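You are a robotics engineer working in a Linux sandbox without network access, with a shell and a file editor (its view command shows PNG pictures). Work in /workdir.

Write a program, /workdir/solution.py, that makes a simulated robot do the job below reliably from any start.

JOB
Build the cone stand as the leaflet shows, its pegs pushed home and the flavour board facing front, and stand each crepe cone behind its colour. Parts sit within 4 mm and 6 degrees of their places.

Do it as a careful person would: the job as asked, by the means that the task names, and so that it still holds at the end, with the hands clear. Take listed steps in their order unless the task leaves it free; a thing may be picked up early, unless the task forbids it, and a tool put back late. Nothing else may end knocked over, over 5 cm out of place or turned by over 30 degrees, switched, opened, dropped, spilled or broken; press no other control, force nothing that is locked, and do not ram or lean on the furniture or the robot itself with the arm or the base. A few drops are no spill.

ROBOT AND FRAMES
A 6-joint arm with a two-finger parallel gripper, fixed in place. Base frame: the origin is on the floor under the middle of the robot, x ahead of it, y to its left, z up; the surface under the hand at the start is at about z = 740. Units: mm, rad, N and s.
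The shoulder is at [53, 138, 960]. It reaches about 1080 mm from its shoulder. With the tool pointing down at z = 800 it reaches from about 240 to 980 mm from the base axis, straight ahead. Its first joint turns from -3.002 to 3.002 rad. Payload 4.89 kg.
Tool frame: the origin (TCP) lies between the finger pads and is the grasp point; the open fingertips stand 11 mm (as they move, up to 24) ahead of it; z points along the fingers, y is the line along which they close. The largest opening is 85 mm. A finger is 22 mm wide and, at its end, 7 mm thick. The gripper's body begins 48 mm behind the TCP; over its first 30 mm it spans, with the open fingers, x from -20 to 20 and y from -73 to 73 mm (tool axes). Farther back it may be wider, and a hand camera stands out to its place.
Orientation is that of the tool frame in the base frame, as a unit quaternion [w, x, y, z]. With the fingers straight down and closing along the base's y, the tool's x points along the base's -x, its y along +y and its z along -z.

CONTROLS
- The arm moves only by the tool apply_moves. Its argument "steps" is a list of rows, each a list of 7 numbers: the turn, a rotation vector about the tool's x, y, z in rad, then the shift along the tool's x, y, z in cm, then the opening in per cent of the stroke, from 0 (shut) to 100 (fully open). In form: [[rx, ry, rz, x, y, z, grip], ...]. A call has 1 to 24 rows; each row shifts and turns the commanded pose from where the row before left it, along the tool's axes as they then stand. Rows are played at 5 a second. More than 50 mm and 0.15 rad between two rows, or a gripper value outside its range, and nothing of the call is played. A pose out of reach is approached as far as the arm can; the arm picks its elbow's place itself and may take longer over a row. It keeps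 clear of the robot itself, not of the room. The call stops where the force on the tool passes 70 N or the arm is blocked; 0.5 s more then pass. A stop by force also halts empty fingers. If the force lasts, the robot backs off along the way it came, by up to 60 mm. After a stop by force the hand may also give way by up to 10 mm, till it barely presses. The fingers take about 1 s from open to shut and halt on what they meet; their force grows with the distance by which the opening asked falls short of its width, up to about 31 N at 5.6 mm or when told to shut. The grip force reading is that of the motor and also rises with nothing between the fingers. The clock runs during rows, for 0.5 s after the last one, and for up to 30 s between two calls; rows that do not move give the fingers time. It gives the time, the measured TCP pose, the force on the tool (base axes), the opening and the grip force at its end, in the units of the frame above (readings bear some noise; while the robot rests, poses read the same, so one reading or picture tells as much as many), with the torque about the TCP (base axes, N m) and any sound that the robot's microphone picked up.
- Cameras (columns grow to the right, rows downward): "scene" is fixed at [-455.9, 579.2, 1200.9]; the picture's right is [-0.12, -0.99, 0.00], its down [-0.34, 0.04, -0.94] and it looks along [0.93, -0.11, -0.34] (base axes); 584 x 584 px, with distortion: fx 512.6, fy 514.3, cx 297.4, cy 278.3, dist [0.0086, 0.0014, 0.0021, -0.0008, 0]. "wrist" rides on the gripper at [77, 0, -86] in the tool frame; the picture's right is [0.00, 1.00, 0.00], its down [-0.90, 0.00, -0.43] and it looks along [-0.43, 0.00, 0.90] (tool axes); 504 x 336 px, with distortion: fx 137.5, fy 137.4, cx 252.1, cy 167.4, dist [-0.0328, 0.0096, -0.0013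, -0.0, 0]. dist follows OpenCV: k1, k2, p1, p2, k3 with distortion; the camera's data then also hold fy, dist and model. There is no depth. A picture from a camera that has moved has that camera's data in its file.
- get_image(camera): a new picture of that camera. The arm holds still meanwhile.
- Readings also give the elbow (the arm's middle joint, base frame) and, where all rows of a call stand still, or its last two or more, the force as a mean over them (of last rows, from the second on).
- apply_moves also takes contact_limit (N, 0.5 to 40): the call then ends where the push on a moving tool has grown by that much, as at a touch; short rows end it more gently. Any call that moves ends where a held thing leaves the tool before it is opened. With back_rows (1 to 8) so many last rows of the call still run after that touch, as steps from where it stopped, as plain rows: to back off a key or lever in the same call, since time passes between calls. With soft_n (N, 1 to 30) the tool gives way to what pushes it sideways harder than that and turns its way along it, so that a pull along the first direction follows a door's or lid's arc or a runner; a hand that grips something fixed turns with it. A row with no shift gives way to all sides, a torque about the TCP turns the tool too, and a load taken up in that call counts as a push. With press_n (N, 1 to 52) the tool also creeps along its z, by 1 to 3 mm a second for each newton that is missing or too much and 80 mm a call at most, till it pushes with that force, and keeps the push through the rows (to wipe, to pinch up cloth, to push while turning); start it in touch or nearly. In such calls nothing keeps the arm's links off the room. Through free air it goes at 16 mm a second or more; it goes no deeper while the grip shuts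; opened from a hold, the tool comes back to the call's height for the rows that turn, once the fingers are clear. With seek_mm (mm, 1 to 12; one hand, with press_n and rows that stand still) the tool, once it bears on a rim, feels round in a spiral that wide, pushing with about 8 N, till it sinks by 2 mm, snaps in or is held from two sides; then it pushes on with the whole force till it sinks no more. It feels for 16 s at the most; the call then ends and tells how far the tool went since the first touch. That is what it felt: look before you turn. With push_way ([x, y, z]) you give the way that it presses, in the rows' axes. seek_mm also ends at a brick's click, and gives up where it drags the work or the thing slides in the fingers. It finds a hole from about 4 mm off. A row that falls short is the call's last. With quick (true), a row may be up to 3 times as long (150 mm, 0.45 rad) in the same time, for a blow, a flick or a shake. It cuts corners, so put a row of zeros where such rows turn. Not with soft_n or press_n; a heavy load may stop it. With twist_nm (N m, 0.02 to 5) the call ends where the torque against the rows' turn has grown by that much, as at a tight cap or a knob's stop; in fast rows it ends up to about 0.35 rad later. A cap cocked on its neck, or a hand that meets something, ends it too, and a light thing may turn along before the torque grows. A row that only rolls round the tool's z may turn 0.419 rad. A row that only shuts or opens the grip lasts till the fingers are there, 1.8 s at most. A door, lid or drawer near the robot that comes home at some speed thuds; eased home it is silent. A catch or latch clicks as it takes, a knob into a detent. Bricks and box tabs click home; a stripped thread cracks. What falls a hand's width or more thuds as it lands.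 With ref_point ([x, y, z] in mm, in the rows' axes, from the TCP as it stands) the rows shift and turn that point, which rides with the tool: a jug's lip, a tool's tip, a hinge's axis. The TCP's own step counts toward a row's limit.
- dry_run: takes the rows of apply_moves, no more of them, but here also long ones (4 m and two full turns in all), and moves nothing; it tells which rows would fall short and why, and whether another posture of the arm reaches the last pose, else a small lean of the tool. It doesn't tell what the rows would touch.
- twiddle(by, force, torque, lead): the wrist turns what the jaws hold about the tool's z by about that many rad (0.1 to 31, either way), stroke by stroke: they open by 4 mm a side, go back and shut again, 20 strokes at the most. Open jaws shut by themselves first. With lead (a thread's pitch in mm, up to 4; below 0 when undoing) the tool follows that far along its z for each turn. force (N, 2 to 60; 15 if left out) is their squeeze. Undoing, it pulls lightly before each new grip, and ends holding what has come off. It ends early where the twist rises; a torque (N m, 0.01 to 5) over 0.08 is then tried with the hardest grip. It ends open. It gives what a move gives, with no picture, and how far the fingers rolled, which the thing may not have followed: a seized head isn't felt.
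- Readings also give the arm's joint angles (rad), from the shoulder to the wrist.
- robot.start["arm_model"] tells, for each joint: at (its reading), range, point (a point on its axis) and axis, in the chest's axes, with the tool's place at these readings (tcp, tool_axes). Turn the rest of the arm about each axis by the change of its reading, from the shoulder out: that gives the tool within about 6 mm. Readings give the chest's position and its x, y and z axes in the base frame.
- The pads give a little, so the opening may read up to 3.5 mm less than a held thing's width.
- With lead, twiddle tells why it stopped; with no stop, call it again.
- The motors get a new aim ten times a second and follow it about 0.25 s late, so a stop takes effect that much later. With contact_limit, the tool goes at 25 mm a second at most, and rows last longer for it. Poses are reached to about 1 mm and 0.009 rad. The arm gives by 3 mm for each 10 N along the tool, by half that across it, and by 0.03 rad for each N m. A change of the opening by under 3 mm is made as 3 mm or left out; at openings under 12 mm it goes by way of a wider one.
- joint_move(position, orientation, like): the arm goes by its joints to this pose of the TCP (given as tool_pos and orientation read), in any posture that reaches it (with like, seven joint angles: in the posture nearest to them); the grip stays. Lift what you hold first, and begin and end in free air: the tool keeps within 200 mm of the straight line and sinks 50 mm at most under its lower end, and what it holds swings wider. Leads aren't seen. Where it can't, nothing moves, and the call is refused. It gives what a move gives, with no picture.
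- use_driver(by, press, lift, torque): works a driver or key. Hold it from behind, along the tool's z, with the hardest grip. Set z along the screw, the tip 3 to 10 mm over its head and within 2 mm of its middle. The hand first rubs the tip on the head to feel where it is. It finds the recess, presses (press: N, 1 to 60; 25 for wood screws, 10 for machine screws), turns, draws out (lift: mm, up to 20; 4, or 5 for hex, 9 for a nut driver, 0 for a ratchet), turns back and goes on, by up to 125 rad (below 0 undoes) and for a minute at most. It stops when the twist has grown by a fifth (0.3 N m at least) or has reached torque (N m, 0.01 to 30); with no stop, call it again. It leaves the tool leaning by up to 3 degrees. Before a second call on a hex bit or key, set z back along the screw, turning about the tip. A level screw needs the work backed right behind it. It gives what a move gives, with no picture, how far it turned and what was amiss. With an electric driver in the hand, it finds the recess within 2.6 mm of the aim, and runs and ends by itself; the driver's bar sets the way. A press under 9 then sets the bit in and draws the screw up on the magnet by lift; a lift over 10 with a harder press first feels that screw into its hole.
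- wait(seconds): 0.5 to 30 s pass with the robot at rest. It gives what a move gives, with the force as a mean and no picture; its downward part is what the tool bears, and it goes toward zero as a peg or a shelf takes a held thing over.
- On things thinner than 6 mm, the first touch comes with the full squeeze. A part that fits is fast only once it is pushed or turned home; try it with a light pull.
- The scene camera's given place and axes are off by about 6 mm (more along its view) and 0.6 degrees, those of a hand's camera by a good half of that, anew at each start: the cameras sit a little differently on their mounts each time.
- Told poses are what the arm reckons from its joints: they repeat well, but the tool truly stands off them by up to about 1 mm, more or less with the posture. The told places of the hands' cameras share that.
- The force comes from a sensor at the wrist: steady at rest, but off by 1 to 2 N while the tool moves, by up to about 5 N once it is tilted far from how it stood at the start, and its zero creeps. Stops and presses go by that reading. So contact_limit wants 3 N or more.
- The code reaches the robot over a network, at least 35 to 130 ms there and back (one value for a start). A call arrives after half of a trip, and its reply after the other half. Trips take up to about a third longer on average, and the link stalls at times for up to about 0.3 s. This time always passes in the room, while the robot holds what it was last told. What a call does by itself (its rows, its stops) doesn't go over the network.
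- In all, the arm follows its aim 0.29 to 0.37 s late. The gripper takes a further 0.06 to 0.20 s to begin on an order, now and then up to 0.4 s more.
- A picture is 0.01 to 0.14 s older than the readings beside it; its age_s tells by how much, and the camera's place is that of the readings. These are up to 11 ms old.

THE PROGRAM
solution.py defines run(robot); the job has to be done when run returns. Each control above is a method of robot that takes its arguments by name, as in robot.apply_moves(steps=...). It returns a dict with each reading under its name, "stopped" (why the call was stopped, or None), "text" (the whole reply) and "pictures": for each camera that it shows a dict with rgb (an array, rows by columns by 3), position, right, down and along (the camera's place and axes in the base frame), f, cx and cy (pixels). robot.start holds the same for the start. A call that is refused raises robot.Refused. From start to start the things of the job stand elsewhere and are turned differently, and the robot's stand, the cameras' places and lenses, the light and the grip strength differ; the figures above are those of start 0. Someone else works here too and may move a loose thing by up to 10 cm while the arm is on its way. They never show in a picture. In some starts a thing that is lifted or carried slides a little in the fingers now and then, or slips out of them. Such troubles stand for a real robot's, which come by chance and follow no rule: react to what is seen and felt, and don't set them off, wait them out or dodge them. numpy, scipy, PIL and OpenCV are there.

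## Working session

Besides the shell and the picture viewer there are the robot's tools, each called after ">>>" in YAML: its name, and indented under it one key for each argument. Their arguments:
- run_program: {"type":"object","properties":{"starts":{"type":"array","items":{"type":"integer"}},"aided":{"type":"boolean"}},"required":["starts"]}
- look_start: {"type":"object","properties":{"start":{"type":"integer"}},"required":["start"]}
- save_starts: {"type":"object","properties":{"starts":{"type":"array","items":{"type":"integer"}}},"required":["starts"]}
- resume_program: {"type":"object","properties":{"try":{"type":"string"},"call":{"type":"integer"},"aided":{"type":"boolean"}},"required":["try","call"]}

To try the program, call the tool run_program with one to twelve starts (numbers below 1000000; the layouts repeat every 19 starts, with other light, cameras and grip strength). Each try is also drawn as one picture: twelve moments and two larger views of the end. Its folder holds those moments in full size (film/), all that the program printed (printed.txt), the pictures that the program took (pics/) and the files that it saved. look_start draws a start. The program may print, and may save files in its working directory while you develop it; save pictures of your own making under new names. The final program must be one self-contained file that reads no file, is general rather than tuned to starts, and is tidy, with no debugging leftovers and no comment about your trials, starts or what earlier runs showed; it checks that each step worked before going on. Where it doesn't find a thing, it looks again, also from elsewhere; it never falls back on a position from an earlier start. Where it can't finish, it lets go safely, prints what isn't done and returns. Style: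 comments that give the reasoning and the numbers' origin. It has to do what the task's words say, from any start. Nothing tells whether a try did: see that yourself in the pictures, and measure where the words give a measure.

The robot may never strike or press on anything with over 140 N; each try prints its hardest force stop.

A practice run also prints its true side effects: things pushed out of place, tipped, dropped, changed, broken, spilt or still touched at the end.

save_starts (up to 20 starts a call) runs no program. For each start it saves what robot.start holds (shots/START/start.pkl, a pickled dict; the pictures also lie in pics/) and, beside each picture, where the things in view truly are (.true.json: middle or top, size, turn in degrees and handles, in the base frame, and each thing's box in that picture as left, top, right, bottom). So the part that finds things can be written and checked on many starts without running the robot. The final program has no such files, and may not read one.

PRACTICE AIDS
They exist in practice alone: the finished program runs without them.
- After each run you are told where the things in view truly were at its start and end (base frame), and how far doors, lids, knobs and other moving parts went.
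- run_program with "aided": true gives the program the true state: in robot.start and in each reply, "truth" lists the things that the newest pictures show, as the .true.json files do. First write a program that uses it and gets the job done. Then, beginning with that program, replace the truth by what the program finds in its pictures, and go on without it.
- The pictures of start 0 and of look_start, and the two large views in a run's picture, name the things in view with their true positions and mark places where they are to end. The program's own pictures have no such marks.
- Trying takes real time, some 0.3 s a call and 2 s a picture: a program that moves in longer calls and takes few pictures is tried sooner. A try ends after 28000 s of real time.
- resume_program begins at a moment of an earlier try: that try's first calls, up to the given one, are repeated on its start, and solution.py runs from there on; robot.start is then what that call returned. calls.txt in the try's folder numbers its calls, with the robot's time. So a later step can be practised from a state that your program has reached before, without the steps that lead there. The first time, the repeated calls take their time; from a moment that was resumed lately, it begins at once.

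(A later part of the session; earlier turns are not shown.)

```bash
cd /workdir && cat src/d_scene.py
```

```text
# ------------------------------------------------------------------------------------ scene

MIDDLE = np.array([480., 400.])  # of the area that the arm reaches on the table
COUNTS = {"shelf": 2, "cheek": 2, "board": 1, "peg": 4, "cone": 6}
FLAVOURS = ["red", "yellow", "brown"]
# Shares of edge points that agree. Right fits reach 0.65 to 0.95 and wrong ones mostly under
# 0.5, but a shelf that is off by one hole reaches 0.7.
SEEN, SURE = .58, .8
# How far a part may turn out to sit differently in the pads: mm across, along the closing line
# and down, then rad about these. A peg is too small to be measured there, and the board shows
# only its edge; their heights are felt instead.
PLAY = {"cheek": (4, .4, 4, .01, .04, .01), "shelf": (4, .4, 4, .002, .04, .002),
        "cone": (4, .4, 4, .05, .04, .05)}


def favourite(scores):
    """The index of the best score; the first, which stands for no change, wins a near tie."""
    return int(np.argmax(np.array(scores) - .03 * (np.arange(len(scores)) > 0)))


def groove_darkness(views, plinth):
    """How much darker than the wood behind it the board's groove is, if the plinth lies at
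    about this pose. The groove is sought up to 8 mm to either side."""
    strip = np.stack(np.meshgrid(np.arange(-80, 81, 8), np.arange(-8, 25, 2) + BOARD_Y,
                                 [PLINTH_TOP]), -1)[:, :, 0]
    lights = [np.median(view.sample("tint", put(plinth, strip))[..., 2], 1) for view in views]
    return np.median([np.median(light[-5:]) - light[:9].min() for light in lights])


def share_out(names, red, yellow):
    """Gives each of some things one of the names, by how red and how yellow it looks."""
    merit = np.array([{"red": red, "yellow": yellow, "brown": 0 * red}[name] for name in names])
    return [names[i] for i in linear_sum_assignment(merit.T, maximize=True)[1]]


class Scene:
    """What is known of the table, and the looks and moves that keep it up to date."""
    HIGH = 255.  # over the table: the empty hand clears the back row of cones, at 216 mm

    def __init__(self, robot):
        self.arm = Arm(robot)
        self.table = 740.
        self.plinth, self.ground = None, None
        self.loose, self.built, self.fixtures = [], [], []
        self.holes = []  # of the tray, as the poses of the cones that stood in them
        self.held, self.grip, self.hold = None, None, None  # hold: the part's pose in the tool

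    @property
    def things(self):
        return [t for t in [self.plinth] + self.built + self.loose + self.fixtures
                if t and t.known]

    def without(self, thing):
        return [t for t in self.things if t is not thing]

    def obstacles(self, thing=None):
        """Points on all other things; those that are being sought may still be where they were."""
        guessed = [t for t in self.loose if not t.known and t is not thing]
        return np.vstack([np.zeros((1, 3))] + [t.skin for t in self.without(thing) + guessed])

    def upright(self, thing):
        """Whether the part stands as the kit is laid out."""
        return (lean_of(thing.at) < .06
                and abs(thing.place[2] - self.table - KINDS[thing.name].foot) < 6)

    # ---------------------------------------------------------------------------- moving

    def gaps(self, tool, width, opening, points):
        """How far each box of the hand, and last the wrist, is from the points and the table."""
        links = self.arm.posture(tool)[3]
        wrist = min(cdist(links, points[::4]).min(), links[:, 2].min() - self.table)
        near = points[cdist(points, tool[None, :3, 3] - 90 * tool[:3, 2])[:, 0] < 180]
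        return np.r_[box_gaps(hand_boxes(width, opening), tool, near, self.table),
                     wrist - Arm.GIRTH]

    def headroom(self, way):
        """For each pose of a way, the height at which the tool is 20 mm clear of everything."""
        arm, points, cell = self.arm, self.obstacles(), 5
        heights = np.full((600, 600), self.table, np.float32)
        np.maximum.at(heights, tuple((points[:, :2].T / cell + 300).astype(int)), points[:, 2])
        heights = cv2.dilate(heights, np.ones((9, 9)))
        moving = np.vstack([hand_points(arm.width), hand_points(arm.opening)]
                           + ([put(self.hold, self.held.shape.skin)] if self.held else []))
        ball = Arm.GIRTH * np.c_[circle(0, 0, .7, 8), -np.ones(8)]
        needed = []
        for at in way:
            points = np.vstack([put(at, moving), *(arm.posture(at)[3][:, None] + ball)])
            below = heights[tuple((points[:, :2].T / cell + 300).astype(int))]
            needed.append(at[2, 3] + (below - points[:, 2]).max() + 20)
        return np.array(needed)

    def travel(self, goal):
        """Rises, crosses over what is in the way, and comes down at the goal. A part is carried
        low for as long as the way is free, so that it hasn't far to fall."""
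        def at_height(at, z):
            return arm.pulled_in(shifted(at, (z - at[2, 3]) * UP))

        arm = self.arm
        far = norm((goal - arm.aim)[:2, 3])
        if far > 15 or norm(turn_of(inv(goal) @ arm.aim)) > .15:
            way = arm.way(goal, 15)
            needed = self.headroom(way)
            height = max(needed.max(), self.table + self.HIGH * (far > 200 and not self.held))
            low = max(arm.aim[2, 3], needed[0])
            free = np.argmax(needed > low) - 2
            if self.held and free > 3 and low < height - 50:
                arm.move(at_height(arm.aim, low))
                arm.move(at_height(way[free], low))
            for end in (arm.aim, goal):
                if end[2, 3] < height:
                    arm.move(at_height(end, height))
        arm.move(goal, rest=1)

    def look(self):
        view = self.arm.look()
        if self.held:
            self.held.at = view.tool @ self.hold
        return view

    def look_from(self, goal):
        self.travel(self.arm.pulled_in(goal))
        return self.look()

    def look_around(self, place, height, radius=115.):
        """Pictures from four sides of a place, with the camera this high over the table or as
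        much higher as keeps the hand 20 mm clear. It sits 77 mm beside and 86 mm over the TCP."""
        arm, points, views = self.arm, self.obstacles(), []
        if not self.held:
            arm.opening = 85.
        swing = arm.posture(down(place, 0))[0] + arm.random.uniform(-.3, .3)
        for yaw in swing + np.array([-2.3, -.77, .77, 2.3]):
            # A held part fills the picture's middle, so the place is then passed on one side.
            offset = put(level(0, yaw), (77 - radius, 120 * bool(self.held), 0))
            tool = arm.pulled_in(down((*(place + offset)[:2], self.table + height - 86), yaw))
            while self.gaps(tool, 0, 85, points).min() < 20:
                tool = arm.pulled_in(shifted(tool, 10 * UP))
            views.append(self.look_from(tool))
        return views

    def overview(self, shift=0.):
        """Pictures of the whole table from high above; a shift gives other points of view."""
        return [self.look_from(down((r - 600 * abs(shift)) * heading(az + shift)
                                    + (self.table + 360) * UP, az + 3 * shift, tilt))
                for az, r, tilt in ((.1, 630, 0), (.47, 600, 0), (.87, 600, 0), (1.31, 640, 0),
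                                    (1.22, 760, .26), (.73, 720, .26), (.26, 780, .26))]

    # ------------------------------------------------------------------------- surveying

    def survey(self):
        """Finds the parts that aren't known yet, their holders, the leaflet and the bare table.
        It looks up to three times, from other places each time."""
        views = []
        for shift in (0, .2, -.2):
            views += self.overview(shift)
            if not self.plinth:
                self.arm.mount.green = np.median([view.greenest() for view in views], 0)
                self.arm.walls = Ground(views, self.table, ()).walls()
                self.calibrate(find(KINDS["plinth"], views, self.table, MIDDLE, 620, 2))
            if self.plinth and all([self.discover(name, views) for name in COUNTS]):
                break
        if not self.plinth:
            raise Trouble("the plinth was not found")
        self.ground = Ground(views, self.table, [self.plinth] + self.loose)
        if self.fixtures:
            return
        self.fixtures = [t for _, t in find(KINDS["leaflet"], views, self.table, MIDDLE, 620, 1)]
        self.holes = [t.at for t in self.loose if t.name == "cone"]
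        for kind, name, shape in (("cheek", "rack", RACK), ("board", "holder", HOLDER),
                                  ("cone", "tray", TRAY)):
            parts = [t for t in self.loose if t.name == kind]
            if parts:
                places = np.array([t.place[:2] for t in parts])
                row = np.linalg.svd(places - places.mean(0))[2][0]
                yaw = np.arctan2(row[1], row[0]) if kind == "cone" else yaw_of(parts[0].at)
                self.fixtures.append(Thing(name, shape, level((*places.mean(0), self.table), yaw)))

    def calibrate(self, candidates):
        """Looks at the plinth in four postures, which gives the camera's true mount, the
        table's height, and the side of the plinth that has the board's groove."""
        arm = self.arm
        for _, plinth in candidates:
            swing = arm.posture(down(plinth.place, 0))[0]
            views = [self.look_from(shifted(down(plinth.place + 255 * UP, swing + turn, tilt),
                                            (50 - 280 * tilt) * heading(swing + turn)))
                     for turn, tilt in ((-1.9, 0), (0, .3), (0, -.45), (1.9, 0))]
            # It may have been moved since the overview.
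            found = find(KINDS["plinth"], views, self.table, plinth.place, 130, 1)
            plinth.at = max(turned((found[0][1] if found else plinth).at, 2),
                            key=lambda at: groove_darkness(views, at))
            calibrate(arm.mount, views, plinth)
            trace("calibration", [groove_darkness(views, at) for at in turned(plinth.at, 2)], [agreement([plinth], [view]) for view in views], plinth.place, arm.mount.error[:3, 3])
            if min(agreement([plinth], [view]) for view in views) > SURE:
                self.plinth, self.table = plinth, plinth.place[2]
                return
            arm.mount.error = np.eye(4)

    def is_taken(self, trial, thing=None):
        """Whether the table and the known things fill much of the room that a part would take
        up. Inside a thing lies what it hides from three sides."""
        skin = trial.skin
        taken = skin[:, 2] < self.table - 3
        for other in self.without(thing):
            if other.name == trial.name:
                taken |= KDTree(other.skin).query(skin)[0] < 4
            local = put(inv(other.at), skin)
            taken |= np.all([other.shape.hides(local, 1e4 * way) for way in (X, Y, UP)], 0)
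        return taken.mean() > .4

    def discover(self, name, views):
        """Adds parts of this kind that aren't known yet. Tells whether all are known now."""
        def missing():
            return COUNTS[name] - sum(t.name == name for t in self.built + self.loose)

        kind = KINDS[name]
        if missing():
            for looks, thing in find(kind, views, self.table, MIDDLE, 620, COUNTS[name] + 3, .5):
                score = fit([thing], views, self.things)
                trace("discover", name, looks / kind.least, score, thing.place)
                # Either colours or edges must be good: from so far away, a thin plate's edges
                # merge in a soft picture.
                enough = SEEN - .15 if looks > kind.least else SURE
                if missing() and score > enough and not self.is_taken(thing):
                    self.loose.append(thing)
        return not missing()

    # ------------------------------------------------------------------------- following

    def spot(self, thing, views):
        """Measures a loose part anew, and seeks it nearby if it isn't where it was."""
        others = self.without(thing)
        best = thing.copy()
        score = fit([best], views, others, frame=level(thing.middle))
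        for radius in (40, 130) if self.upright(thing) else ():
            for _, trial in find(KINDS[thing.name], views, self.table, thing.place, radius,
                                 COUNTS[thing.name] + 1):
                # A board looks alike both ways round, but is hardly turned far when it is moved.
                if thing.name == "board":
                    trial.at = min(turned(trial.at, 2), key=lambda at: thing.offset(at)[1])
                agrees = fit([trial], views, others)
                if agrees > score + .05 and not self.is_taken(trial, thing):
                    best, score = trial, agrees
            if score > SURE:
                break
        trace("MOVED" if score > SEEN and norm(best.middle - thing.middle) > 9 else "spot", thing.name, score, best.middle - thing.middle)
        if score > SEEN:
            self.put_right(thing, best.at)
        return score > SEEN

    def put_right(self, thing, at):
        """Notes where a loose part has been found. If a cone stands in another place, the tray
        may have been moved, and it is no longer sure which cone is which."""
        moved = norm(at[:2, 3] - thing.place[:2]) > 20
        thing.at, thing.known = at, True
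        thing.sunk = KINDS[thing.name].sunk * self.upright(thing)
        if moved and thing.name == "cone" and thing.sunk:
            for other in self.loose:
                other.colour = None if other.sunk else other.colour

    def settled(self, thing):
        """The part laid down exactly, if it is nearly in one of its ways of lying on the table,
        or of standing in its holder."""
        place = (*thing.middle[:2], self.table)
        ways = [thing.copy(level(place, yaw_of(thing.at @ inv(rest))) @ rest)
                for rest in RESTS[thing.name] + [level(KINDS[thing.name].foot * UP)]
                if lean_of(thing.at @ inv(rest)) < .15]
        ways = [way for way in ways if norm(way.middle - thing.middle) < 5]
        return min(ways, key=lambda way: norm(way.middle - thing.middle), default=None)

    def guesses(self, thing, views, centre, radius):
        """Poses in which a part is likely to be: as it was, seated, as the kit is laid out, or
        lying like that on the stand."""
        poses = [thing.at] + [self.plinth.at @ seat for name, seat in STEPS if name == thing.name]
        for floor in (0, PLINTH_TOP, *SHELF_TOP) if thing.name == "shelf" else (0,):
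            poses += [t.at for _, t in find(KINDS[thing.name], views, self.table + floor, centre,
                                            radius, COUNTS[thing.name] + 1, .6 if floor else 1)]
        return [at for at in poses if abs(at[:2, 3] - centre[:2]).max() < radius]

    def locate(self, thing, views, centre, radius):
        """A part that may lie in any way within a square round the centre, or None. It has to
        fit the pictures' edges, and to fill room in which they show something new."""
        others, trials = self.without(thing), []
        maps = [novelty(view, thing.name, others, self.ground) for view in views]
        for at in (self.guesses(thing, views, centre, radius)
                   + seek(thing, views, maps, self.table, centre, radius)[:10]):
            trial = Thing(thing.name, thing.shape, at)
            score = fit([trial], views, others, ANY_WAY, frame=level(trial.middle))
            if thing.name == "shelf" and trial.at[2, 2] < 0:
                trial.at = trial.at @ pose(SHELF_THICK * UP, np.pi * X)
            if thing.name == "cone":  # its x is made to point down, as in its way of lying
                trial.at = trial.at @ level(0, np.arctan2(-trial.at[2, 1], -trial.at[2, 0]))
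            trials.append((score, trial))
            trial = self.settled(trial)
            if trial:
                trials.append((fit([trial], views, others, frame=level(trial.middle)) + .04, trial))
        trials = [(score, newness(trial, views, maps, others), trial) for score, trial in trials
                  if score > SEEN and not self.is_taken(trial, thing)]
        trials = sorted([t for t in trials if t[1] > .54], key=lambda t: -t[0] - t[1])
        trace("locate", thing.name, *[np.r_[s, f, t.middle, t.at[2, :3]] * (100, 100, 1, 1, 1, 1, 1, 1) for s, f, t in trials[:3]])
        return trials[0][2] if trials else None

    def search(self, thing):
        """Looks for a part that has fallen or been moved: round the place where it was last,
        then all over the table. Where it is found, it is measured from close by."""
        size = np.ptp(thing.shape.skin, axis=0).max()
        last = np.r_[thing.middle[:2], self.table + 60]
        everywhere = [np.r_[MIDDLE + step, last[2]]
                      for step in itertools.product((-300, 0, 300), repeat=2)]
        for places in ([last], everywhere):
            views = self.overview() if places is everywhere else self.look_around(last, 360)
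            self.see_stand(views)
            for place in sorted(places, key=lambda p: norm(p - last)):
                found = self.locate(thing, views, place, 170 + size / 2)
                if found:
                    close = self.look_around(found.middle,
                                             found.middle[2] - self.table + 130 + size / 2)
                    self.see_stand(close)
                    found = self.locate(found, close, found.middle, 30 + size * .7)
                if found:
                    self.put_right(thing, found.at)
                    if thing.name == "board":
                        self.read_board(thing, close)
                    return
        raise Trouble(f"the {thing.name} was not found")

    def see_stand(self, views):
        """Measures the stand anew, and seeks it nearby if it has been moved."""
        frame = [self.plinth] + [t for t in self.built if t.name in ("cheek", "shelf")]
        others = [t for t in self.things if t not in frame] + [self.held] * bool(self.held)
        if min(norm(view.eye - self.plinth.place) for view in views) > 450:
            return False

        def attempt(at):
            change = at @ inv(self.plinth.at)
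            group = [t.copy(change @ t.at) for t in frame]
            return fit(group, views, others, (8, 8, 1, 0, 0, .1)), group[0].at

        score, at = attempt(self.plinth.at)
        if score < SEEN:
            # The plinth looks much alike both ways round, but is hardly turned far.
            guesses = [min(turned(t.at, 2), key=lambda at: self.plinth.offset(at)[1])
                       for _, t in find(KINDS["plinth"], views, self.table, at[:3, 3], 130, 1)]
            guesses += [at @ level((x, y, 0), yaw) for x in (-15, 0, 15) for y in (-15, 0, 15)
                        for yaw in (-.07, 0, .07)]
            score, at = max([(score, at)] + [attempt(g) for g in guesses], key=lambda a: a[0])
        change = at @ inv(self.plinth.at)
        trace("STAND" if score > SEEN and norm(at[:3, 3] - self.plinth.place) > 6 else "stand", score, (inv(self.plinth.at) @ at)[:3, 3], turn_of(change)[2])
        if score > SEEN:
            for thing in [self.plinth] + self.built:
                thing.at = change @ thing.at
        return score > SEEN

    def square(self):
        """Flat pads leave a held part no offset along, and no turn but about, the closing line."""
        across = self.hold[:3, :3] @ self.grip.tool[:3, 1]
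        skew = Rotation.align_vectors([0, 1, 0], across)[0].as_rotvec()
        pads = self.grip.pads
        self.hold = pads @ pose(turn=skew) @ inv(pads) @ self.hold
        self.hold[1, 3] -= (self.hold @ self.grip.tool @ pads)[1, 3]

    def see_held(self, view):
        """Measures the part in the fingers. It may have slid down in them, or swung. Tells
        whether it was seen."""
        thing = self.held
        if thing.name not in PLAY:
            return True
        before = self.hold  # trace
        self.square()
        # A frame between the pads, with its y along the closing line and its z downward.
        pads = view.tool @ self.grip.pads
        pads = pads @ pose(turn=np.arctan2(-pads[2, 0], -pads[2, 2]) * Y)

        def trials(slides, swings):
            between = inv(pads) @ view.tool @ self.hold
            return [thing.copy(pads @ pose(slid * UP, swung * Y) @ between)
                    for slid in slides for swung in swings]

        def best_of(trials):
            scores = [fit([t], [view], self.things, PLAY[thing.name], (3, 2, 1.5, 1.5), pads)
                      for t in trials]
            return max(scores), trials[favourite(scores)]

        score, best = best_of(trials((0, 4, 8, 12), (0, .05, -.05)))
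        if score < SURE + .08:
            wider = (trials(range(-8, 40, 4), np.arange(-.3, .31, .06)) if thing.name == "cone"
                     else []) + trials((0, 5, 10, 15), np.arange(-1.6, 1.6, .04))
            other = best_of(sorted(wider, key=lambda t: -agreement([t], [view], self.things))[:8])
            if other[0] > max(score, SEEN) + .12:
                score, best = other
                trace("SWUNG", thing.name, score)
        if score > SEEN:
            self.hold = inv(view.tool) @ best.at
        thing.at = view.tool @ self.hold
        P = self.grip.pads  # trace
        d = inv(P) @ self.hold @ inv(before) @ P  # trace
        trace("held", score, d[:3, 3], turn_of(d), (inv(P) @ self.hold @ self.grip.tool @ P)[:3, 3])
        return score > SEEN

    # --------------------------------------------------------------------------- colours

    def read_board(self, board, views):
        """Turns the board's pose so that its print is at the front and upright, and notes the
        colours. Each patch is about 50 mm wide, between 25 and 53 mm up."""
        # The blank back is even; on the front, yellow has far less blue than the others.
        board.colour, contrast = None, .2
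        spots = np.array([(x, -4.6, z) for x in range(-15, 16, 5) for z in (36, 41, 46)])
        for at in turned(board.at, 2) + turned(board.at @ pose(BOARD_HEIGHT * UP, np.pi * X), 2):
            # At a grazing angle the print merges with the white edge.
            eyes = put(inv(at), [view.eye for view in views]) - board.shape.middle
            facing = [view for view, eye in zip(views, eyes) if -eye[1] > .25 * norm(eye)]
            patches = [samples("tint", facing, put(at, spots + x * X), [board] + self.things)
                       for x in (-58, 0, 58) if facing]
            if min(map(len, patches), default=0) > 9:
                red, blue, _ = np.transpose([np.median(p, 0) for p in patches])
                trace("patches", red, blue)
                if np.ptp(blue) > contrast:
                    best, board.colour, contrast = at, share_out(FLAVOURS, red, -blue), np.ptp(blue)
        if board.colour:
            board.at = best

    def read_cones(self, cones, views):
        """Notes the cones' colours by the fruit round the cream. Against the table, only the red
        fruit is redder than 1, and only the yellow has no parts darker than -0.55."""
        fruit = np.vstack([np.c_[circle(0, 0, r), np.full(24, CONE.RIM + 1)] for r in (13, 16, 19)])
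        seen = [samples("tint", views, put(cone.at, fruit), ()) for cone in cones]
        if min(map(len, seen)) < 50:
            return
        names = FLAVOURS * 2
        for other in self.built + self.loose:
            if other.name == "cone" and other not in cones and other.colour in names:
                names.remove(other.colour)
        red = np.array([np.quantile(s[:, 0], .9) for s in seen]) - 1
        yellow = np.array([np.quantile(s[:, 2], .2) for s in seen]) + .55
        trace("fruit", red, yellow)
        for cone, colour in zip(cones, share_out(names, red, yellow)):
            cone.colour = colour
```

```bash
cd /workdir && cat src/e_plan.py; cat dev/hook.py; cat final.sh; cat dev/sub.py
```

```text
# ------------------------------------------------------------------------- grips and places

class Grip:
    """A way to hold a part, given by where the shut fingertips stand, the hand's heading and
    its tilt, all in the part's frame, or on the table when the part lies there in a rest.
    Only a final grip serves to put the part in its seat."""

    def __init__(self, cost, width, tips, yaw, tilt=0., rest=np.eye(4), final=True):
        self.cost, self.width, self.final = cost, width, final
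        self.opening, self.shut, self.widest = width + 14, 0., width + 2.5
        self.tool = inv(rest) @ down(tips, yaw, tilt) @ pose((0, 0, -tip_reach(width)))
        self.pads = pose(12 * UP)  # the point of the tool about which the part swings

    def passes(self, shape):
        """Whether the open fingers clear the part itself, even if they are 2 mm off."""
        fingers = hand_boxes(self.opening - 4, self.opening)
        return box_gaps(fingers, self.tool, shape.skin, -np.inf).min() > 1

    def askew(self):
        """Rough forms of the grip, to fetch a part from a tight place: out of line with its
        faces, which then take up to 6 mm more room, off their middle, or less deep."""
        for about_x, about_z, shift in itertools.product((0, .35, -.35), (0, .35, -.35),
                                                         (0 * X, 6 * X, -6 * X, -4 * UP)):
            grip, turn = copy.copy(self), (about_x, 0, about_z)
            grip.tool = self.tool @ self.pads @ pose(shift, turn) @ inv(self.pads)
            grip.cost, grip.final = self.cost + 30 * norm(turn) + norm(shift), False
            grip.opening += 10 * norm(turn)
            grip.widest += 12 * norm(turn)
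            yield grip


def cone_grip(depth, tilt):
    """A grip by the rim, with the fingertips so far past it. A crepe breaks under the 20 N
    that the jaws give from about a millimetre under a thing's width, so they close only to
    where they touch. The pads stand a little nearer at their tips than at their roots: deep
    between them, a cone that begins to slide wedges itself."""
    ahead = np.array([np.sin(tilt), 0, -np.cos(tilt)])
    grip = Grip(12 * abs(tilt) + (42 - depth) ** 2 / 20, 50,
                (CONE.RIM - 5) * UP + (depth - 5) * ahead, 0, tilt)
    grip.opening, grip.shut = 59., np.interp(depth, (24, 40), (49, 48.7))
    grip.pads = pose((tip_reach(50) - depth + 5) * UP)
    return grip


def head_grip(yaw, tilt, aside):
    """A peg's head lengthwise, with one finger 1 mm over the shank, which is 8 mm high and
    10 mm wide. It serves to fetch a peg that lies alongside something tall."""
    grip = Grip(12 + abs(aside) / 2, 16, (10.5, 0, 9 + 5 * abs(np.sin(tilt))), yaw, tilt,
                final=False)
    grip.tool = grip.tool @ pose(aside * X)
    return grip


def web_grip(x, yaw, tilt):
    """A shelf by the wood between two of its holes, which takes no room beside it. The pads'
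    edges meet each hole's wall about 14 mm from its middle."""
    return Grip(20 + 30 * abs(tilt), HOLE_PITCH - 28, (x, 0, 2 + 11 * abs(tilt)), yaw, tilt,
                final=False)


def rescue_grips(name, points, lines, final, rests=slice(None)):
    """Grips over these points of a part that lies in one of its rests, along those of the lines
    (axis, width) that are level then. Taken with the hand tilted one way and put down with it
    tilted the other way, the part makes a quarter turn."""
    shape, grips = KINDS[name].shape, []
    for rest, point, (axis, width) in itertools.product(RESTS[name][rests], points, lines):
        line, (x, y, z) = rest[:3, :3] @ axis, put(rest, point)
        for side, tilt, clear in itertools.product((QUARTER, -QUARTER),
                                                   (0, .35, -.35, .7, -.7, .87, -.87), (1., 3.5)):
            # A tilted finger, 22 mm wide, comes nearest to the table with one corner.
            tips = (x, y, max(z - 14, 0) + clear + 11 * abs(np.sin(tilt)))
            grip = Grip(8 + 4 * clear, width, tips, np.arctan2(line[1], line[0]) + side, tilt,
                        rest, final)
            if abs(line[2]) < .1 and grip.passes(shape):
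                grips.append(grip)
    return grips


BOTH_WAYS = (0., np.pi)
GRIPS = {
    # Across the back tenon: the cheek can't swing, and the camera sees its whole face.
    "cheek": [Grip(0, 26, (0, TENON_Y, SHOULDERS[1] + 3), yaw) for yaw in BOTH_WAYS]
    # Where that is too far: across the front one, tilted so that the links pass the back one.
    + [Grip(10 * tilt, 26, (8 * np.sin(tilt) * np.cos(yaw), -TENON_Y,
                            SHOULDERS[0] + 2 + 11 * np.sin(tilt)), yaw, tilt)
       for yaw in BOTH_WAYS for tilt in (.55, .7)]
    + rescue_grips("cheek", [(0, TENON_Y, SHOULDERS[1] + 14), (0, -TENON_Y, SHOULDERS[0] + 14)],
                   [(Y, 26)], True),
    "shelf": [Grip(abs(x) / 5 + 30 * abs(tilt), 56, (x, 0, z + 11 * abs(tilt)), yaw, tilt)
              for yaw in BOTH_WAYS for x in (0, -20, 20, -45, 45)
              for z, tilt in ((1.5, 0), (1.5, .4), (1.5, -.4))]
    + [Grip(15 + abs(x) / 5, 56, (x, 0, 6), yaw) for yaw in BOTH_WAYS for x in (0, -45, 45)]
    + [web_grip(*way) for way in itertools.product((-HOLE_PITCH / 2, HOLE_PITCH / 2),
                                                   (QUARTER, -QUARTER), (0, .25, -.25))],
    # The pads end 1.5 mm behind the head's face.
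    "peg": [Grip(0, 16, (PEG_HEAD[0] + 12.5, 0, 2), yaw) for yaw in BOTH_WAYS]
    + rescue_grips("peg", [(10.5, 0, 8)], [(Y, 16), (UP, 17)], False)
    + [head_grip(*way) for way in itertools.product((QUARTER, -QUARTER),
                                                    (0, .2, -.2, .35, -.35, .55, -.55), (0, 6, -6))]
    # End to end only where it lies on its side or back: else a finger rides up the shank's tip.
    + rescue_grips("peg", [(0, 0, 5)], [(X, 37)], False, slice(2, None)),
    # By its upper 16 mm only, as the fingers' links have little room in front of the shelf.
    "board": [Grip(abs(x - 25) / 5, 8, (-x * np.cos(yaw), 0, BOARD_HEIGHT - 16), yaw)
              for yaw in BOTH_WAYS for x in (25, 0, 45, -25)]
    + rescue_grips("board", [(x, 0, BOARD_HEIGHT / 2) for x in (-70, 0, 70)],
                   [(UP, BOARD_HEIGHT), (Y, 8)], False),
    # Far and fallen cones need a tilted hand.
    "cone": [cone_grip(depth, tilt) for depth in (42, 34, 24)
             for tilt in (*np.arange(-7, 8) * .125, -1.35, 1.35)]}
# How far a part rises straight up: out of its holder, and a cone also over the other cones.
LIFTS = {"cheek": 40, "shelf": 30, "peg": 30, "board": 30, "cone": 145}

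FOOT = PLINTH_TOP - GROOVE_DEPTH  # the height at which the cheeks and the board stand
ROW_Y = (CHEEK_Y - TENON_Y, CHEEK_Y + TENON_Y)  # front and back
SHELF_TOP = [FOOT + z + SHELF_THICK for z in SHOULDERS]
CONE_SINKS = 76.5  # the cone is as wide as its hole this far over its tip
TENON_FACE = CHEEK_X + 4.5
LEAN = .2 * X  # of the board as it is put in: the hand has no room in front of the shelf otherwise

# The leaflet's steps: a kind of part and its seat, which is a pose in the plinth's frame.
STEPS = ([("cheek", level((x, CHEEK_Y, FOOT))) for x in (CHEEK_X, -CHEEK_X)]
         + [("shelf", level((0, y, top - SHELF_THICK))) for y, top in zip(ROW_Y, SHELF_TOP)]
         + [("peg", level((0, y, top), yaw) @ pose((TENON_FACE - PEG_HEAD[0]) * X))
            for y, top in zip(ROW_Y, SHELF_TOP) for yaw in BOTH_WAYS]
         + [("board", level((0, BOARD_Y, FOOT)))]
         + [("cone", level((x, ROW_Y[row], SHELF_TOP[row] - CONE_SINKS)))
            for row in (1, 0) for x in (0, -HOLE_PITCH, HOLE_PITCH)])


# --------------------------------------------------------------------------------- planning

class Planner(Scene):
    """Chooses grips, and stops on the way for parts that must be turned over first."""
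    # Gaps for the hand's boxes and the wrist: those that are wished for, and the least. The
    # boxes of the slanting links have empty corners.
    WISHED = np.array([4, 6, 7, 7, 10, 15, 15, 15, 30])
    LEAST = np.array([0, -1, -2.5, -2.5, -1, 0, 0, 0, 0])
    REGRIP = 70.  # the cost of putting a part down and taking it anew

    def __init__(self, robot):
        super().__init__(robot)
        self.layovers = []  # stops for the part in hand, each with the cost from there on

    def hindrance(self, tool, grip, opening, rise, points):
        """A cost for gripping or letting go at this tool pose: more, the closer things stand,
        the more the hand is tilted, and the nearer its last joint is to its limit."""
        arm = self.arm
        if tool[2, 2] > -.55 or not all(arm.can_reach(shifted(tool, z * UP)) for z in (0, rise)):
            return np.inf
        gaps = self.gaps(tool, grip.width, opening, points)
        if (gaps < self.LEAST).any():
            return np.inf
        return (((self.WISHED - gaps).clip(0) ** 2 / self.WISHED).sum() + 15 * (1 + tool[2, 2])
                + 4 * max(0., abs(arm.posture(tool)[1]) - 2.5))

    def easiest(self, thing, at, grip, points, taking=False, tool=None):
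        """Of the poses that are alike to this one, the least hindered for a grip, with its cost.
        The tool's pose in the part's frame is that of the grip unless it is given."""
        poses = thing.alike(at)
        rise = LIFTS[thing.name] if taking else 100 if thing.name == "cone" else 45
        costs = [self.hindrance(m @ (grip.tool if tool is None else tool), grip,
                                grip.opening if taking else grip.width + 6, rise, points)
                 for m in poses]
        return min(costs), poses[np.argmin(costs)]

    def at_seat(self, thing, seat, grip, points, tool=None):
        """The cost of letting go at the seat, and the best of the seats that are alike."""
        offset = pose(13.5 * UP, LEAN) if thing.name == "board" else np.eye(4)
        if not grip.final:
            return np.inf, seat
        cost, at = self.easiest(thing, self.plinth.at @ seat @ offset, grip, points, tool=tool)
        return cost, inv(self.plinth.at) @ at @ inv(offset)

    def free_places(self, thing):
        """Roomy places well within reach and near the part, the best first, and the map."""
        ground = self.ground
        room = ground.room(self.without(thing))
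        merit = (np.minimum(room, 150) - abs(norm(ground.grid[..., :2], 2) - 560) / 4
                 - norm(ground.grid - thing.middle, 2) / 15 - 999 * (room < 30))
        places = []
        for _ in range(20):
            places.append(ground.grid[np.unravel_index(merit.argmax(), merit.shape)])
            merit[norm(ground.grid - places[-1], 2) < 80] = -np.inf
        return places, room

    def stops(self, thing):
        """Poses in which the part may be put down, at the first two places that have room for it.
        The fingers may keep it 1.5 mm too high."""
        places, room = self.free_places(thing)
        rests = RESTS[thing.name][:1 if thing.name == "shelf" else None]
        groups = [[at @ rest for at in turned(level(place + 1.5 * UP, yaw_of(self.plinth.at)), 8)
                   for rest in rests
                   if room[self.ground.cells(thing.copy(at @ rest).skin)].min() > 12]
                  for place in places]
        stops = sum([group for group in groups if group][:2], [])
        if thing.name == "cone":
            stops += [at for at in self.holes if not self.is_taken(thing.copy(at), thing)][-3:]
        return stops

    def detours(self, thing, seat, points):
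        """The stops, each with the least cost from there to the seat by up to three more grips,
        and for each grip the least cost that is left once the part is held with it."""
        grips, stops = GRIPS[thing.name], self.stops(thing)
        own = np.array([grip.cost for grip in grips])
        direct = np.array([self.at_seat(thing, seat, grip, points)[0] for grip in grips])
        there = np.zeros((len(stops), len(grips)))
        for i, at in enumerate(stops):
            near = points[norm(points - at[:3, 3], 1) < 480]
            there[i] = [self.easiest(thing, at, grip, near, True)[0] for grip in grips]
        left = direct
        for _ in range(3):
            # A stop from which no way is known is the last resort.
            further = self.REGRIP + (there + own + left).min(1, initial=999)
            left = np.minimum(direct, (there + further[:, None]).min(0, initial=np.inf))
        return list(zip(further, stops)), left

    def plan(self, thing, seat):
        """The best grip for a loose part. Also notes the stops that may be needed with it."""
        points, grips = self.obstacles(thing), GRIPS[thing.name]
        self.layovers = []

        def cheapest(grips, left):
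            best = (np.inf, None, None)
            for i in np.argsort([grip.cost for grip in grips], kind="stable"):
                if grips[i].cost < best[0]:
                    cost, at = self.easiest(thing, thing.at, grips[i], points, True)
                    cost += grips[i].cost
                    if cost < best[0]:
                        best = min(best, (cost + left(i), at, grips[i]), key=lambda b: b[0])
            return best

        cost, at, grip = cheapest(grips, lambda i: self.at_seat(thing, seat, grips[i], points)[0])
        if cost > self.REGRIP:
            self.layovers, left = self.detours(thing, seat, points)
            cost, at, grip = cheapest(grips, lambda i: left[i])
        if not grip and thing.name != "cone":
            rough = [other for grip in grips for other in grip.askew() if other.passes(thing.shape)]
            cost, at, grip = cheapest(rough, lambda i: 0)
        trace("plan", thing.name, cost, grip and grip.cost, grip and (at @ grip.tool)[2, :3], len(self.layovers))
        if not grip:
            thing.known = False  # it may lie otherwise than it seemed to
            raise NoGrip(f"no grip on the {thing.name} is within reach")
        thing.at = at
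        return grip

    def plan_shove(self, shelf):
        """The hand's pose and its stroke, or None, to push a shelf that stands on its edge over
        with shut fingers, toward the side that has more room."""
        points, room = self.obstacles(shelf), self.ground.room(self.without(shelf))
        best = (np.inf, None)
        for side, x, yaw in itertools.product((1, -1), (-34, 34), np.arange(8) * np.pi / 4):
            stroke = 56 * shelf.at[:3, 2] * (side, side, 0)
            grip = Grip(0, 0, shelf.middle + x * shelf.at[:3, 0] + 16 * UP - .45 * stroke, yaw)
            cost = sum(self.hindrance(shifted(grip.tool, way), grip, 0, 50, points)
                       for way in (0 * stroke, stroke))
            cost -= room[self.ground.cells(shelf.skin + stroke)].clip(0, 40).mean()
            best = min(best, (cost, (grip.tool, stroke)), key=lambda b: b[0])
        trace("shove", best[0], best[1] and best[1][1])
        return best[1]

    def destination(self, seat):
        """Where the held part goes next, as it now sits in the fingers: the seat and None, or
        None and a stop."""
        thing, tool, points = self.held, inv(self.hold), self.obstacles()
        cost, seat = self.at_seat(thing, seat, self.grip, points, tool)
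        if cost == np.inf and not self.layovers:
            self.layovers = self.detours(thing, seat, points)[0]
        best = (cost, seat, None)
        for further, stop in self.layovers:
            cost, at = self.easiest(thing, stop, self.grip, points, tool=tool)
            best = min(best, (further + cost, None, at), key=lambda b: b[0])
        return best[1:] if best[0] < np.inf else (None, self.as_it_hangs())

    def as_it_hangs(self):
        """A pose on the bare table for the held part, without turning it."""
        thing = self.held.copy(self.arm.at @ self.hold)
        lowest = min(thing.skin[:, 2].min(), put(self.arm.at, hand_points(85))[:, 2].min())
        return shifted(thing.at, self.free_places(thing)[0][0] - (*thing.middle[:2], lowest))


# ---- development hooks (not part of the final program)
import pickle, time, traceback, base64
np.set_printoptions(suppress=True, precision=2, linewidth=200)
LOG = {'views': [], 'fits': [], 'points': [], 'text': []}
STATE = None; CALLS = [0]; JOB = []; EVENTS = []
def _f(x):
    if isinstance(x, (float, np.floating)): return '%.2f' % x if abs(x) > .1 else '%.3f' % x
    if isinstance(x, np.ndarray): return '[' + ' '.join(('%.1f' if abs(x).max() > .5 else '%.3f') % v for v in x.ravel()) + ']'
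    if isinstance(x, list): return '(' + ' '.join(map(_f, x)) + ')'
    return str(x)
def trace(*a):
    line = ' '.join(map(_f, a)); LOG['text'].append(line)
    if a[0].isupper(): EVENTS.append(line[:90])
class Proxy:
    def __init__(s, r): s.r = r; s.Refused = r.Refused; s.start = STATE['start'] if STATE else r.start
    def __getattr__(s, n):
        def f(**k):
            CALLS[0] += 1; r = getattr(s.r, n)(**k)
            for l in r['text'].split('\n'):
                if any(w in l for w in ('sound', 'click', 'thud')): trace('heard', l[:100])
            if r.get('stopped') and 'contact_limit' not in k: trace('stopped', r['stopped'][:100])
            return r
        return f
_look, _fit, _run = Arm.look, fit, run
_SH = {'plinth': PLINTH, 'cheek': CHEEK, 'shelf': SHELF, 'peg': PEG, 'board': BOARD, 'cone': CONE, 'rack': RACK, 'holder': HOLDER, 'tray': TRAY, 'leaflet': LEAFLET}
def _snap(ts): return [(t.name, t.at.copy(), t.sunk) for t in ts if t is not None]
def _plain(r): return {k: x for k, x in r.items() if k not in ('truth', 'pictures')}
def _enc(x):
    if isinstance(x, Thing): return ('T', {k: v for k, v in x.__dict__.items() if k != 'shape'}, [k for k, v in _SH.items() if v is x.shape][0])
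    if isinstance(x, list): return [_enc(y) for y in x]
    return None if isinstance(x, Grip) else x
def _dec(x):
    if isinstance(x, tuple) and x and isinstance(x[0], str) and x[0] == 'T':
        t = Thing(x[1]['name'], _SH[x[2] if len(x) > 2 else x[1]['name']], None); t.__dict__.update(x[1]); return t
    if isinstance(x, list): return [_dec(y) for y in x]
    return x
def ground_of(p):
    g = Ground.__new__(Ground); g.height = p['bare'][0]; g.bare = np.unpackbits(p['bare'][1]).reshape(600, 600); axis = (np.arange(600) - 299.5) * 5
    g.grid = np.stack(np.meshgrid(axis, axis, [g.height], indexing='ij'), -1)[:, :, 0]; return g
def checkpoint(job, tag):
    a = job.arm
    LOG['points'].append(dict(tag=tag, call=CALLS[0], view=len(LOG['views']), start=_plain(a.robot.start), mount=dict(a.mount.__dict__), aim=a.aim, opening=a.opening, reading=_plain(a.reading),
                              job={k: _enc(v) for k, v in job.__dict__.items() if k not in ('arm', '_again', 'ground', 'layovers')}, bare=job.ground and (job.ground.height, np.packbits(job.ground.bare))))
    trace('== point', len(LOG['points']) - 1, tag, 'call', CALLS[0], 't', a.reading['time_s'])
_survey, _do, _init, _search = Job.survey, Job.attempt, Job.__init__, Job.search
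def __init__(self, robot):
    _init(self, robot); JOB.append(self)
    if STATE:
        a = self.arm; a.mount.__dict__.update(STATE['mount']); a.aim, a.opening, a.reading = STATE['aim'], STATE['opening'], STATE['reading']
        self.__dict__.update({k: _dec(v) for k, v in STATE['job'].items()}); CALLS[0] = STATE['call']; self.ground = ground_of(STATE)
def survey(self, *a):
    if not STATE or hasattr(self, '_again'): _survey(self, *a)
    self._again = 1
def do(self, step):
    checkpoint(self, STEPS[step][0]); return _do(self, step)
def search(self, thing):
    trace('searching', thing.name, thing.middle); _search(self, thing)
    T = [t for t in LOG['views'][-1][2] or [] if thing.name in t['name'] and (thing.name != 'cone' or 'crepe' in t['name'])]
    if T: t = min(T, key=lambda t: norm(thing.middle - t['centre'])); trace('found', thing.middle, thing.at[2, :3], 'truth', t['centre'], t['tilt'])
Job.__init__, Job.survey, Job.attempt, Job.search = __init__, survey, do, search
def look(self):
    r = self.robot.get_image(camera='wrist')
    v = View(r['pictures']['wrist'], self.reading, self.mount); v.index = len(LOG['views'])
    LOG['views'].append((r['pictures']['wrist'], _plain(self.reading), r.get('truth')))
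    LOG['mount'] = self.mount
    trace('#%d' % v.index)
    return v
Arm.look = look
def fit(group, views, others=(), leeway=ON_TABLE, reaches=COARSE, frame=None):
    a = _snap(group); q = _fit(group, views, others, leeway, reaches, frame)
    LOG['fits'].append(dict(views=[v.index for v in views], start=a, end=_snap(group), others=_snap(others), leeway=leeway, reaches=reaches, frame=frame, q=q))
    return q
def run(robot):
    t0 = time.process_time()
    try: _run(Proxy(robot))
    except Exception: trace('crash', traceback.format_exc()); print(traceback.format_exc()[-300:])
    finally:
        if JOB and JOB[0].plinth: checkpoint(JOB[0], 'end')
        if 'mount' in LOG: LOG['mount'] = dict(LOG['mount'].__dict__)
        pickle.dump(LOG, open('log.pkl', 'wb'))
        open('trace.txt', 'w').write(''.join(l + (' ' if l[0] == '#' else '\n') for l in LOG['text']))
        print('built', len(JOB[0].built), 'cpu %.0f' % (time.process_time() - t0), verdict() if LOG['views'] else '', '|'.join(EVENTS)[:500])
Arm.torque = property(lambda s: np.array(s.reading['torque']))
_poke = Job.poke
def poke(self, at, limit=4):
    arm = self.arm; torque, z = arm.torque, arm.at[2, 3]; free = _poke(self, at, limit)
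    trace("poke", free, arm.at[2, 3] - z, arm.force, arm.torque - torque); return free
Job.poke = poke
def verdict():
    T = max([v[2] or [] for v in LOG['views'][-4:]], key=len)
    for v in LOG['views'][-4:]: T = T + [t for t in v[2] or [] if all(norm(np.subtract(t['centre'], u['centre'])) > 5 or t['name'] != u['name'] for u in T)]
    P = [t for t in T if 'plinth' in t['name']]
    if not P: return 'no truth'
    P = level(np.subtract(P[0]['centre'], 13 * UP), np.radians(P[0]['yaw'])); out = []
    for name, seat in STEPS:
        C = [t for t in T if (name if name != 'cone' else 'crepe') in t['name']]
        mid = put(P @ seat, _SH[name].middle)
        if C:
            t = min(C, key=lambda t: norm(mid - t['centre'])); out.append((name, norm(mid - t['centre']), t['tilt'], t['name'].split()[0][0]))
    return 'seen %d worst %s tilt %d %s' % (len(out), ' '.join('%s %.1f' % (n, max([o[1] for o in out if o[0] == n], default=-1)) for n in COUNTS), max(o[2] for o in out), ''.join(o[3] for o in out if o[0] == 'cone'))
#!/bin/sh
# builds the final program: the sources without their trace lines
cd /workdir && cat src/*.py | grep -v -E '^\s*trace\(|# trace$' > solution.py && python3 -m py_compile solution.py && rm -rf __pycache__ && wc -l solution.py
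grep -n trace solution.py; awk 'length>100{print FNR": "$0}' solution.py; python3 -m pyflakes solution.py 2>/dev/null
def sub(f,a,b):
    f='/workdir/src/'+[x for x in __import__('os').listdir('/workdir/src') if x[0]==f][0]
    s=open(f).read(); assert s.count(a)==1,(f,a,s.count(a)); open(f,'w').write(s.replace(a,b))
```

```bash
cd /workdir && ls runs | tail -12; for s in 305 303 304; do echo "=== $s"; d=$(ls -d runs/048*$s* | head -1); grep -n "== point" $d/trace.txt | grep -n board | head -5; done
```

```text
047_start203
047_start205
048_start300
048_start301
048_start302
048_start303
048_start304
048_start305
048_start306
048_start307
048_start308
048_start309
=== 305
9:171:== point 8 board call 302 t 551.40
10:216:== point 9 board call 409 t 714.70
11:221:== point 10 board call 418 t 727.00
12:232:== point 11 board call 435 t 773.10
13:243:== point 12 board call 459 t 889.40
=== 303
10:183:== point 9 board call 315 t 671.20
=== 304
10:179:== point 9 board call 307 t 624.10
```

```bash
cd /workdir && cat dev/lib.py; cat dev/q13.py; cat dev/ex11.py; cat build.sh; ls dev
```

```text
import pickle, time, glob, sys
def trace(*a): print(*a)
for f in sorted(glob.glob('/workdir/src/*.py')): exec(compile(open(f).read(),f,'exec'))
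np.set_printoptions(suppress=True,precision=2,linewidth=200)
def truth_of(L):
    tr={}
    for l in L:
        for t in l[2]['truth']: tr[t['name'],tuple(t['centre'])]=t
    return list(tr.values())
def draw(view,things,f=3,others=None,gamma=1):
    im=cv2.resize((255*(view.rgb[...,::-1]/255)**gamma).astype(np.uint8),None,fx=f,fy=f,interpolation=cv2.INTER_CUBIC)
    for t in things:
        m=match(view,t,others or things,1.5)
        if m:
            for p in view.pixels(put(t.at,m[0])): cv2.circle(im,tuple(np.round((p*f+(f-1)/2)*8).astype(int)),7,(255,0,255),-1,8,3)
    return im
SH={'plinth':PLINTH,'cheek':CHEEK,'shelf':SHELF,'peg':PEG,'board':BOARD,'cone':CONE,'rack':RACK,'holder':HOLDER,'tray':TRAY,'leaflet':LEAFLET}
class Log:
    def __init__(s,run):
        s.d=pickle.load(open(glob.glob(f'/workdir/runs/{run}*/log.pkl')[0],'rb')); s.m=Mount(); s.m.__dict__.update(s.d['mount']); s.fits=s.d['fits']
    def view(s,i):
        p,r,_=s.d['views'][i]; v=View(p,r,s.m); v.index=i; return v
    def things(s,snap): return [Thing(n,SH[n],a,k) for n,a,k in snap]
    def of(s,i): return [f for f in s.fits if f['views']==[i]]
    def show(s,i,f=2,gamma=.7,last=2):
        v=s.view(i); fs=s.of(i)
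        if not fs: return draw(v,[],f,gamma=gamma)
        th=[]
        if any(x['frame'] is not None for x in fs) or fs[0]['end'][0][0]=='plinth':
            for x in fs: th+=s.things(x['end'])
        else: th=s.things(max(fs,key=lambda x:x['q'])['end'])
        im=draw(v,th,f,th+s.things(fs[-1]['others']),gamma); cv2.putText(im,str(i),(5,25),0,1,(0,255,255),2); return im
def sheet(ims,cols=2,name='a'):
    ims=list(ims)
    while len(ims)%cols: ims.append(ims[0]*0)
    cv2.imwrite(f'/workdir/v/{name}.png',np.vstack([np.hstack(ims[i:i+cols]) for i in range(0,len(ims),cols)]))
def crop(v,c,F=7,w=70,h=45,gamma=.6,marks=()):
    im=cv2.resize((255*(v.rgb[...,::-1]/255)**gamma).astype(np.uint8),None,fx=F,fy=F,interpolation=cv2.INTER_CUBIC)
    for P,col in marks:
        for p in v.pixels(P): cv2.circle(im,tuple(np.round(p*F+(F-1)/2).astype(int)),1,col,-1)
    u=v.pixels(np.array([c]))[0].astype(int); x=np.clip(u[0]-w,0,504-2*w); y=np.clip(u[1]-h,0,336-2*h)
    return im[y*F:(y+2*h)*F,x*F:(x+2*w)*F]
def dots(v,t,others=()):
    m=match(v,t,others,1.5); return [(put(t.at,m[0]),(255,0,255))] if m else []
class Fake:
    Refused=KeyError
    def __init__(s,start): s.start=start
def replay(run,start=None):
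    """A Job whose survey has been run on a log's first pictures."""
    L=Log(run); n=run.split('start')[1]
    job=Job(Fake(pickle.load(open(f'/workdir/shots/{int(n)%19}/start.pkl','rb'))))
    it=iter(range(999))
    def look_from(goal):
        p,r,_=L.d['views'][next(it)]; job.arm.reading=r; job.arm.aim=job.arm.at; return View(p,r,job.arm.mount)
    job.look_from=look_from
    job.survey(); return job,L
def _dec(x):
    if isinstance(x, tuple) and x and isinstance(x[0], str) and x[0] == 'T':
        t = Thing(x[1]['name'], SH[x[2]], None); t.__dict__.update(x[1]); return t
    if isinstance(x, list): return [_dec(y) for y in x]
    return x
def job_at(run,k):
    L=Log(run); p=L.d['points'][k]; job=Job(Fake(p['start'])); a=job.arm
    a.mount=L.m; a.aim,a.opening,a.reading=p['aim'],p['opening'],p['reading']
    job.__dict__.update({k:_dec(v) for k,v in p['job'].items()})
    g=Ground.__new__(Ground); g.height=p['bare'][0]; g.bare=np.unpackbits(p['bare'][1]).reshape(600,600); axis=(np.arange(600)-299.5)*5
    g.grid=np.stack(np.meshgrid(axis,axis,[g.height],indexing='ij'),-1)[:,:,0]; job.ground=g
    return job,L,p['view']
exec(open('/workdir/dev/lib.py').read())
L=Log(sys.argv[1])
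sheet([L.show(int(i),1) for i in sys.argv[2:]],2)

# ---- experiment: parts are let fall on purpose, to try the recovery
ODDS = {'peg': .8, 'shelf': .6}; UNTIL = 8
_play, _take, _hover, _open = Arm.play, Job.take, Job.hover, Job.open_steps
EX = dict(rng=None, left=None, done=set())
def take(self, thing, seat):
    if EX['rng'] is None: EX['rng'] = np.random.default_rng(int(abs(self.arm.robot.start['pictures']['scene']['position'][0]) * 1000) + SEED)
    step = self.open_steps()[0]; EX['left'] = None
    if step not in EX['done']:
        EX['done'].add(step)
        if EX['rng'].random() < ODDS.get(thing.name, 0): EX['left'] = int(EX['rng'].integers(2, 34))
    _take(self, thing, seat)
def play(self, rows, **options):
    job = JOB[0]
    if job.held and EX['left'] is not None and 'contact_limit' not in options:
        if len(rows) <= EX['left']: EX['left'] -= len(rows)
        else:
            k, EX['left'] = EX['left'], None
            if k > 20: _play(self, rows[:k - 3]); rows, k = rows[k - 3:], 3
            g = self.opening / .85; wide = (self.width + 10) / .85
            steps = [[*map(float, r), g if i < k else wide] for i, r in enumerate(rows[:k + 2])] + [[0] * 6 + [wide]] * 2
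            self.robot.apply_moves(steps=steps)
            self.reading = self.robot.apply_moves(steps=[[0] * 6 + [g]]); self.aim = self.at
            raise Dropped('let fall')
    return _play(self, rows, **options)
def hover(self, seat, offset):
    _hover(self, seat, offset); EX['left'] = None
Arm.play, Job.take, Job.hover = play, take, hover
Job.open_steps = lambda self: [s for s in _open(self) if s < UNTIL]
SEED = 0
#!/bin/sh
# build.sh [dev files...]: concatenates the sources into solution.py
cd /workdir && cat src/*.py "$@" > solution.py && python3 -m py_compile solution.py && rm -rf __pycache__ && wc -l solution.py
ba.py
base.py
cams.npy
e30.py
e31.py
e32.py
e33.py
e34.py
e35.py
e36.py
e37.py
e38.py
e39.py
e40.py
e41.py
e42.py
e43.py
e44.py
e45.py
e46.py
e47.py
e48.py
e49.py
ex1.py
ex10.py
ex11.py
ex12.py
ex13.py
ex2.py
ex3.py
ex4.py
ex5.py
ex6.py
ex7.py
ex8.py
ex9.py
f.py
hook.py
lib.py
m1.py
m2.py
m3.py
m4.py
m5.py
p.sh
q.py
q1.py
q10.py
q11.py
q12.py
q13.py
q14.py
q15.py
q16.py
q17.py
q18.py
q19.py
q2.py
q20.py
q21.py
q22.py
q23.py
q2b.py
q3.py
q4.py
q5.py
q6.py
q7.py
q8.py
q9.py
rect.py
res.py
show.py
state.py
sub.py
t1.py
t10.py
t11.py
t12.py
t13.py
t14.py
t15.py
t16.py
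t17.py
t2.py
t3.py
t4.py
t5.py
t6.py
t7.py
t8.py
t9.py
zoom.py
```

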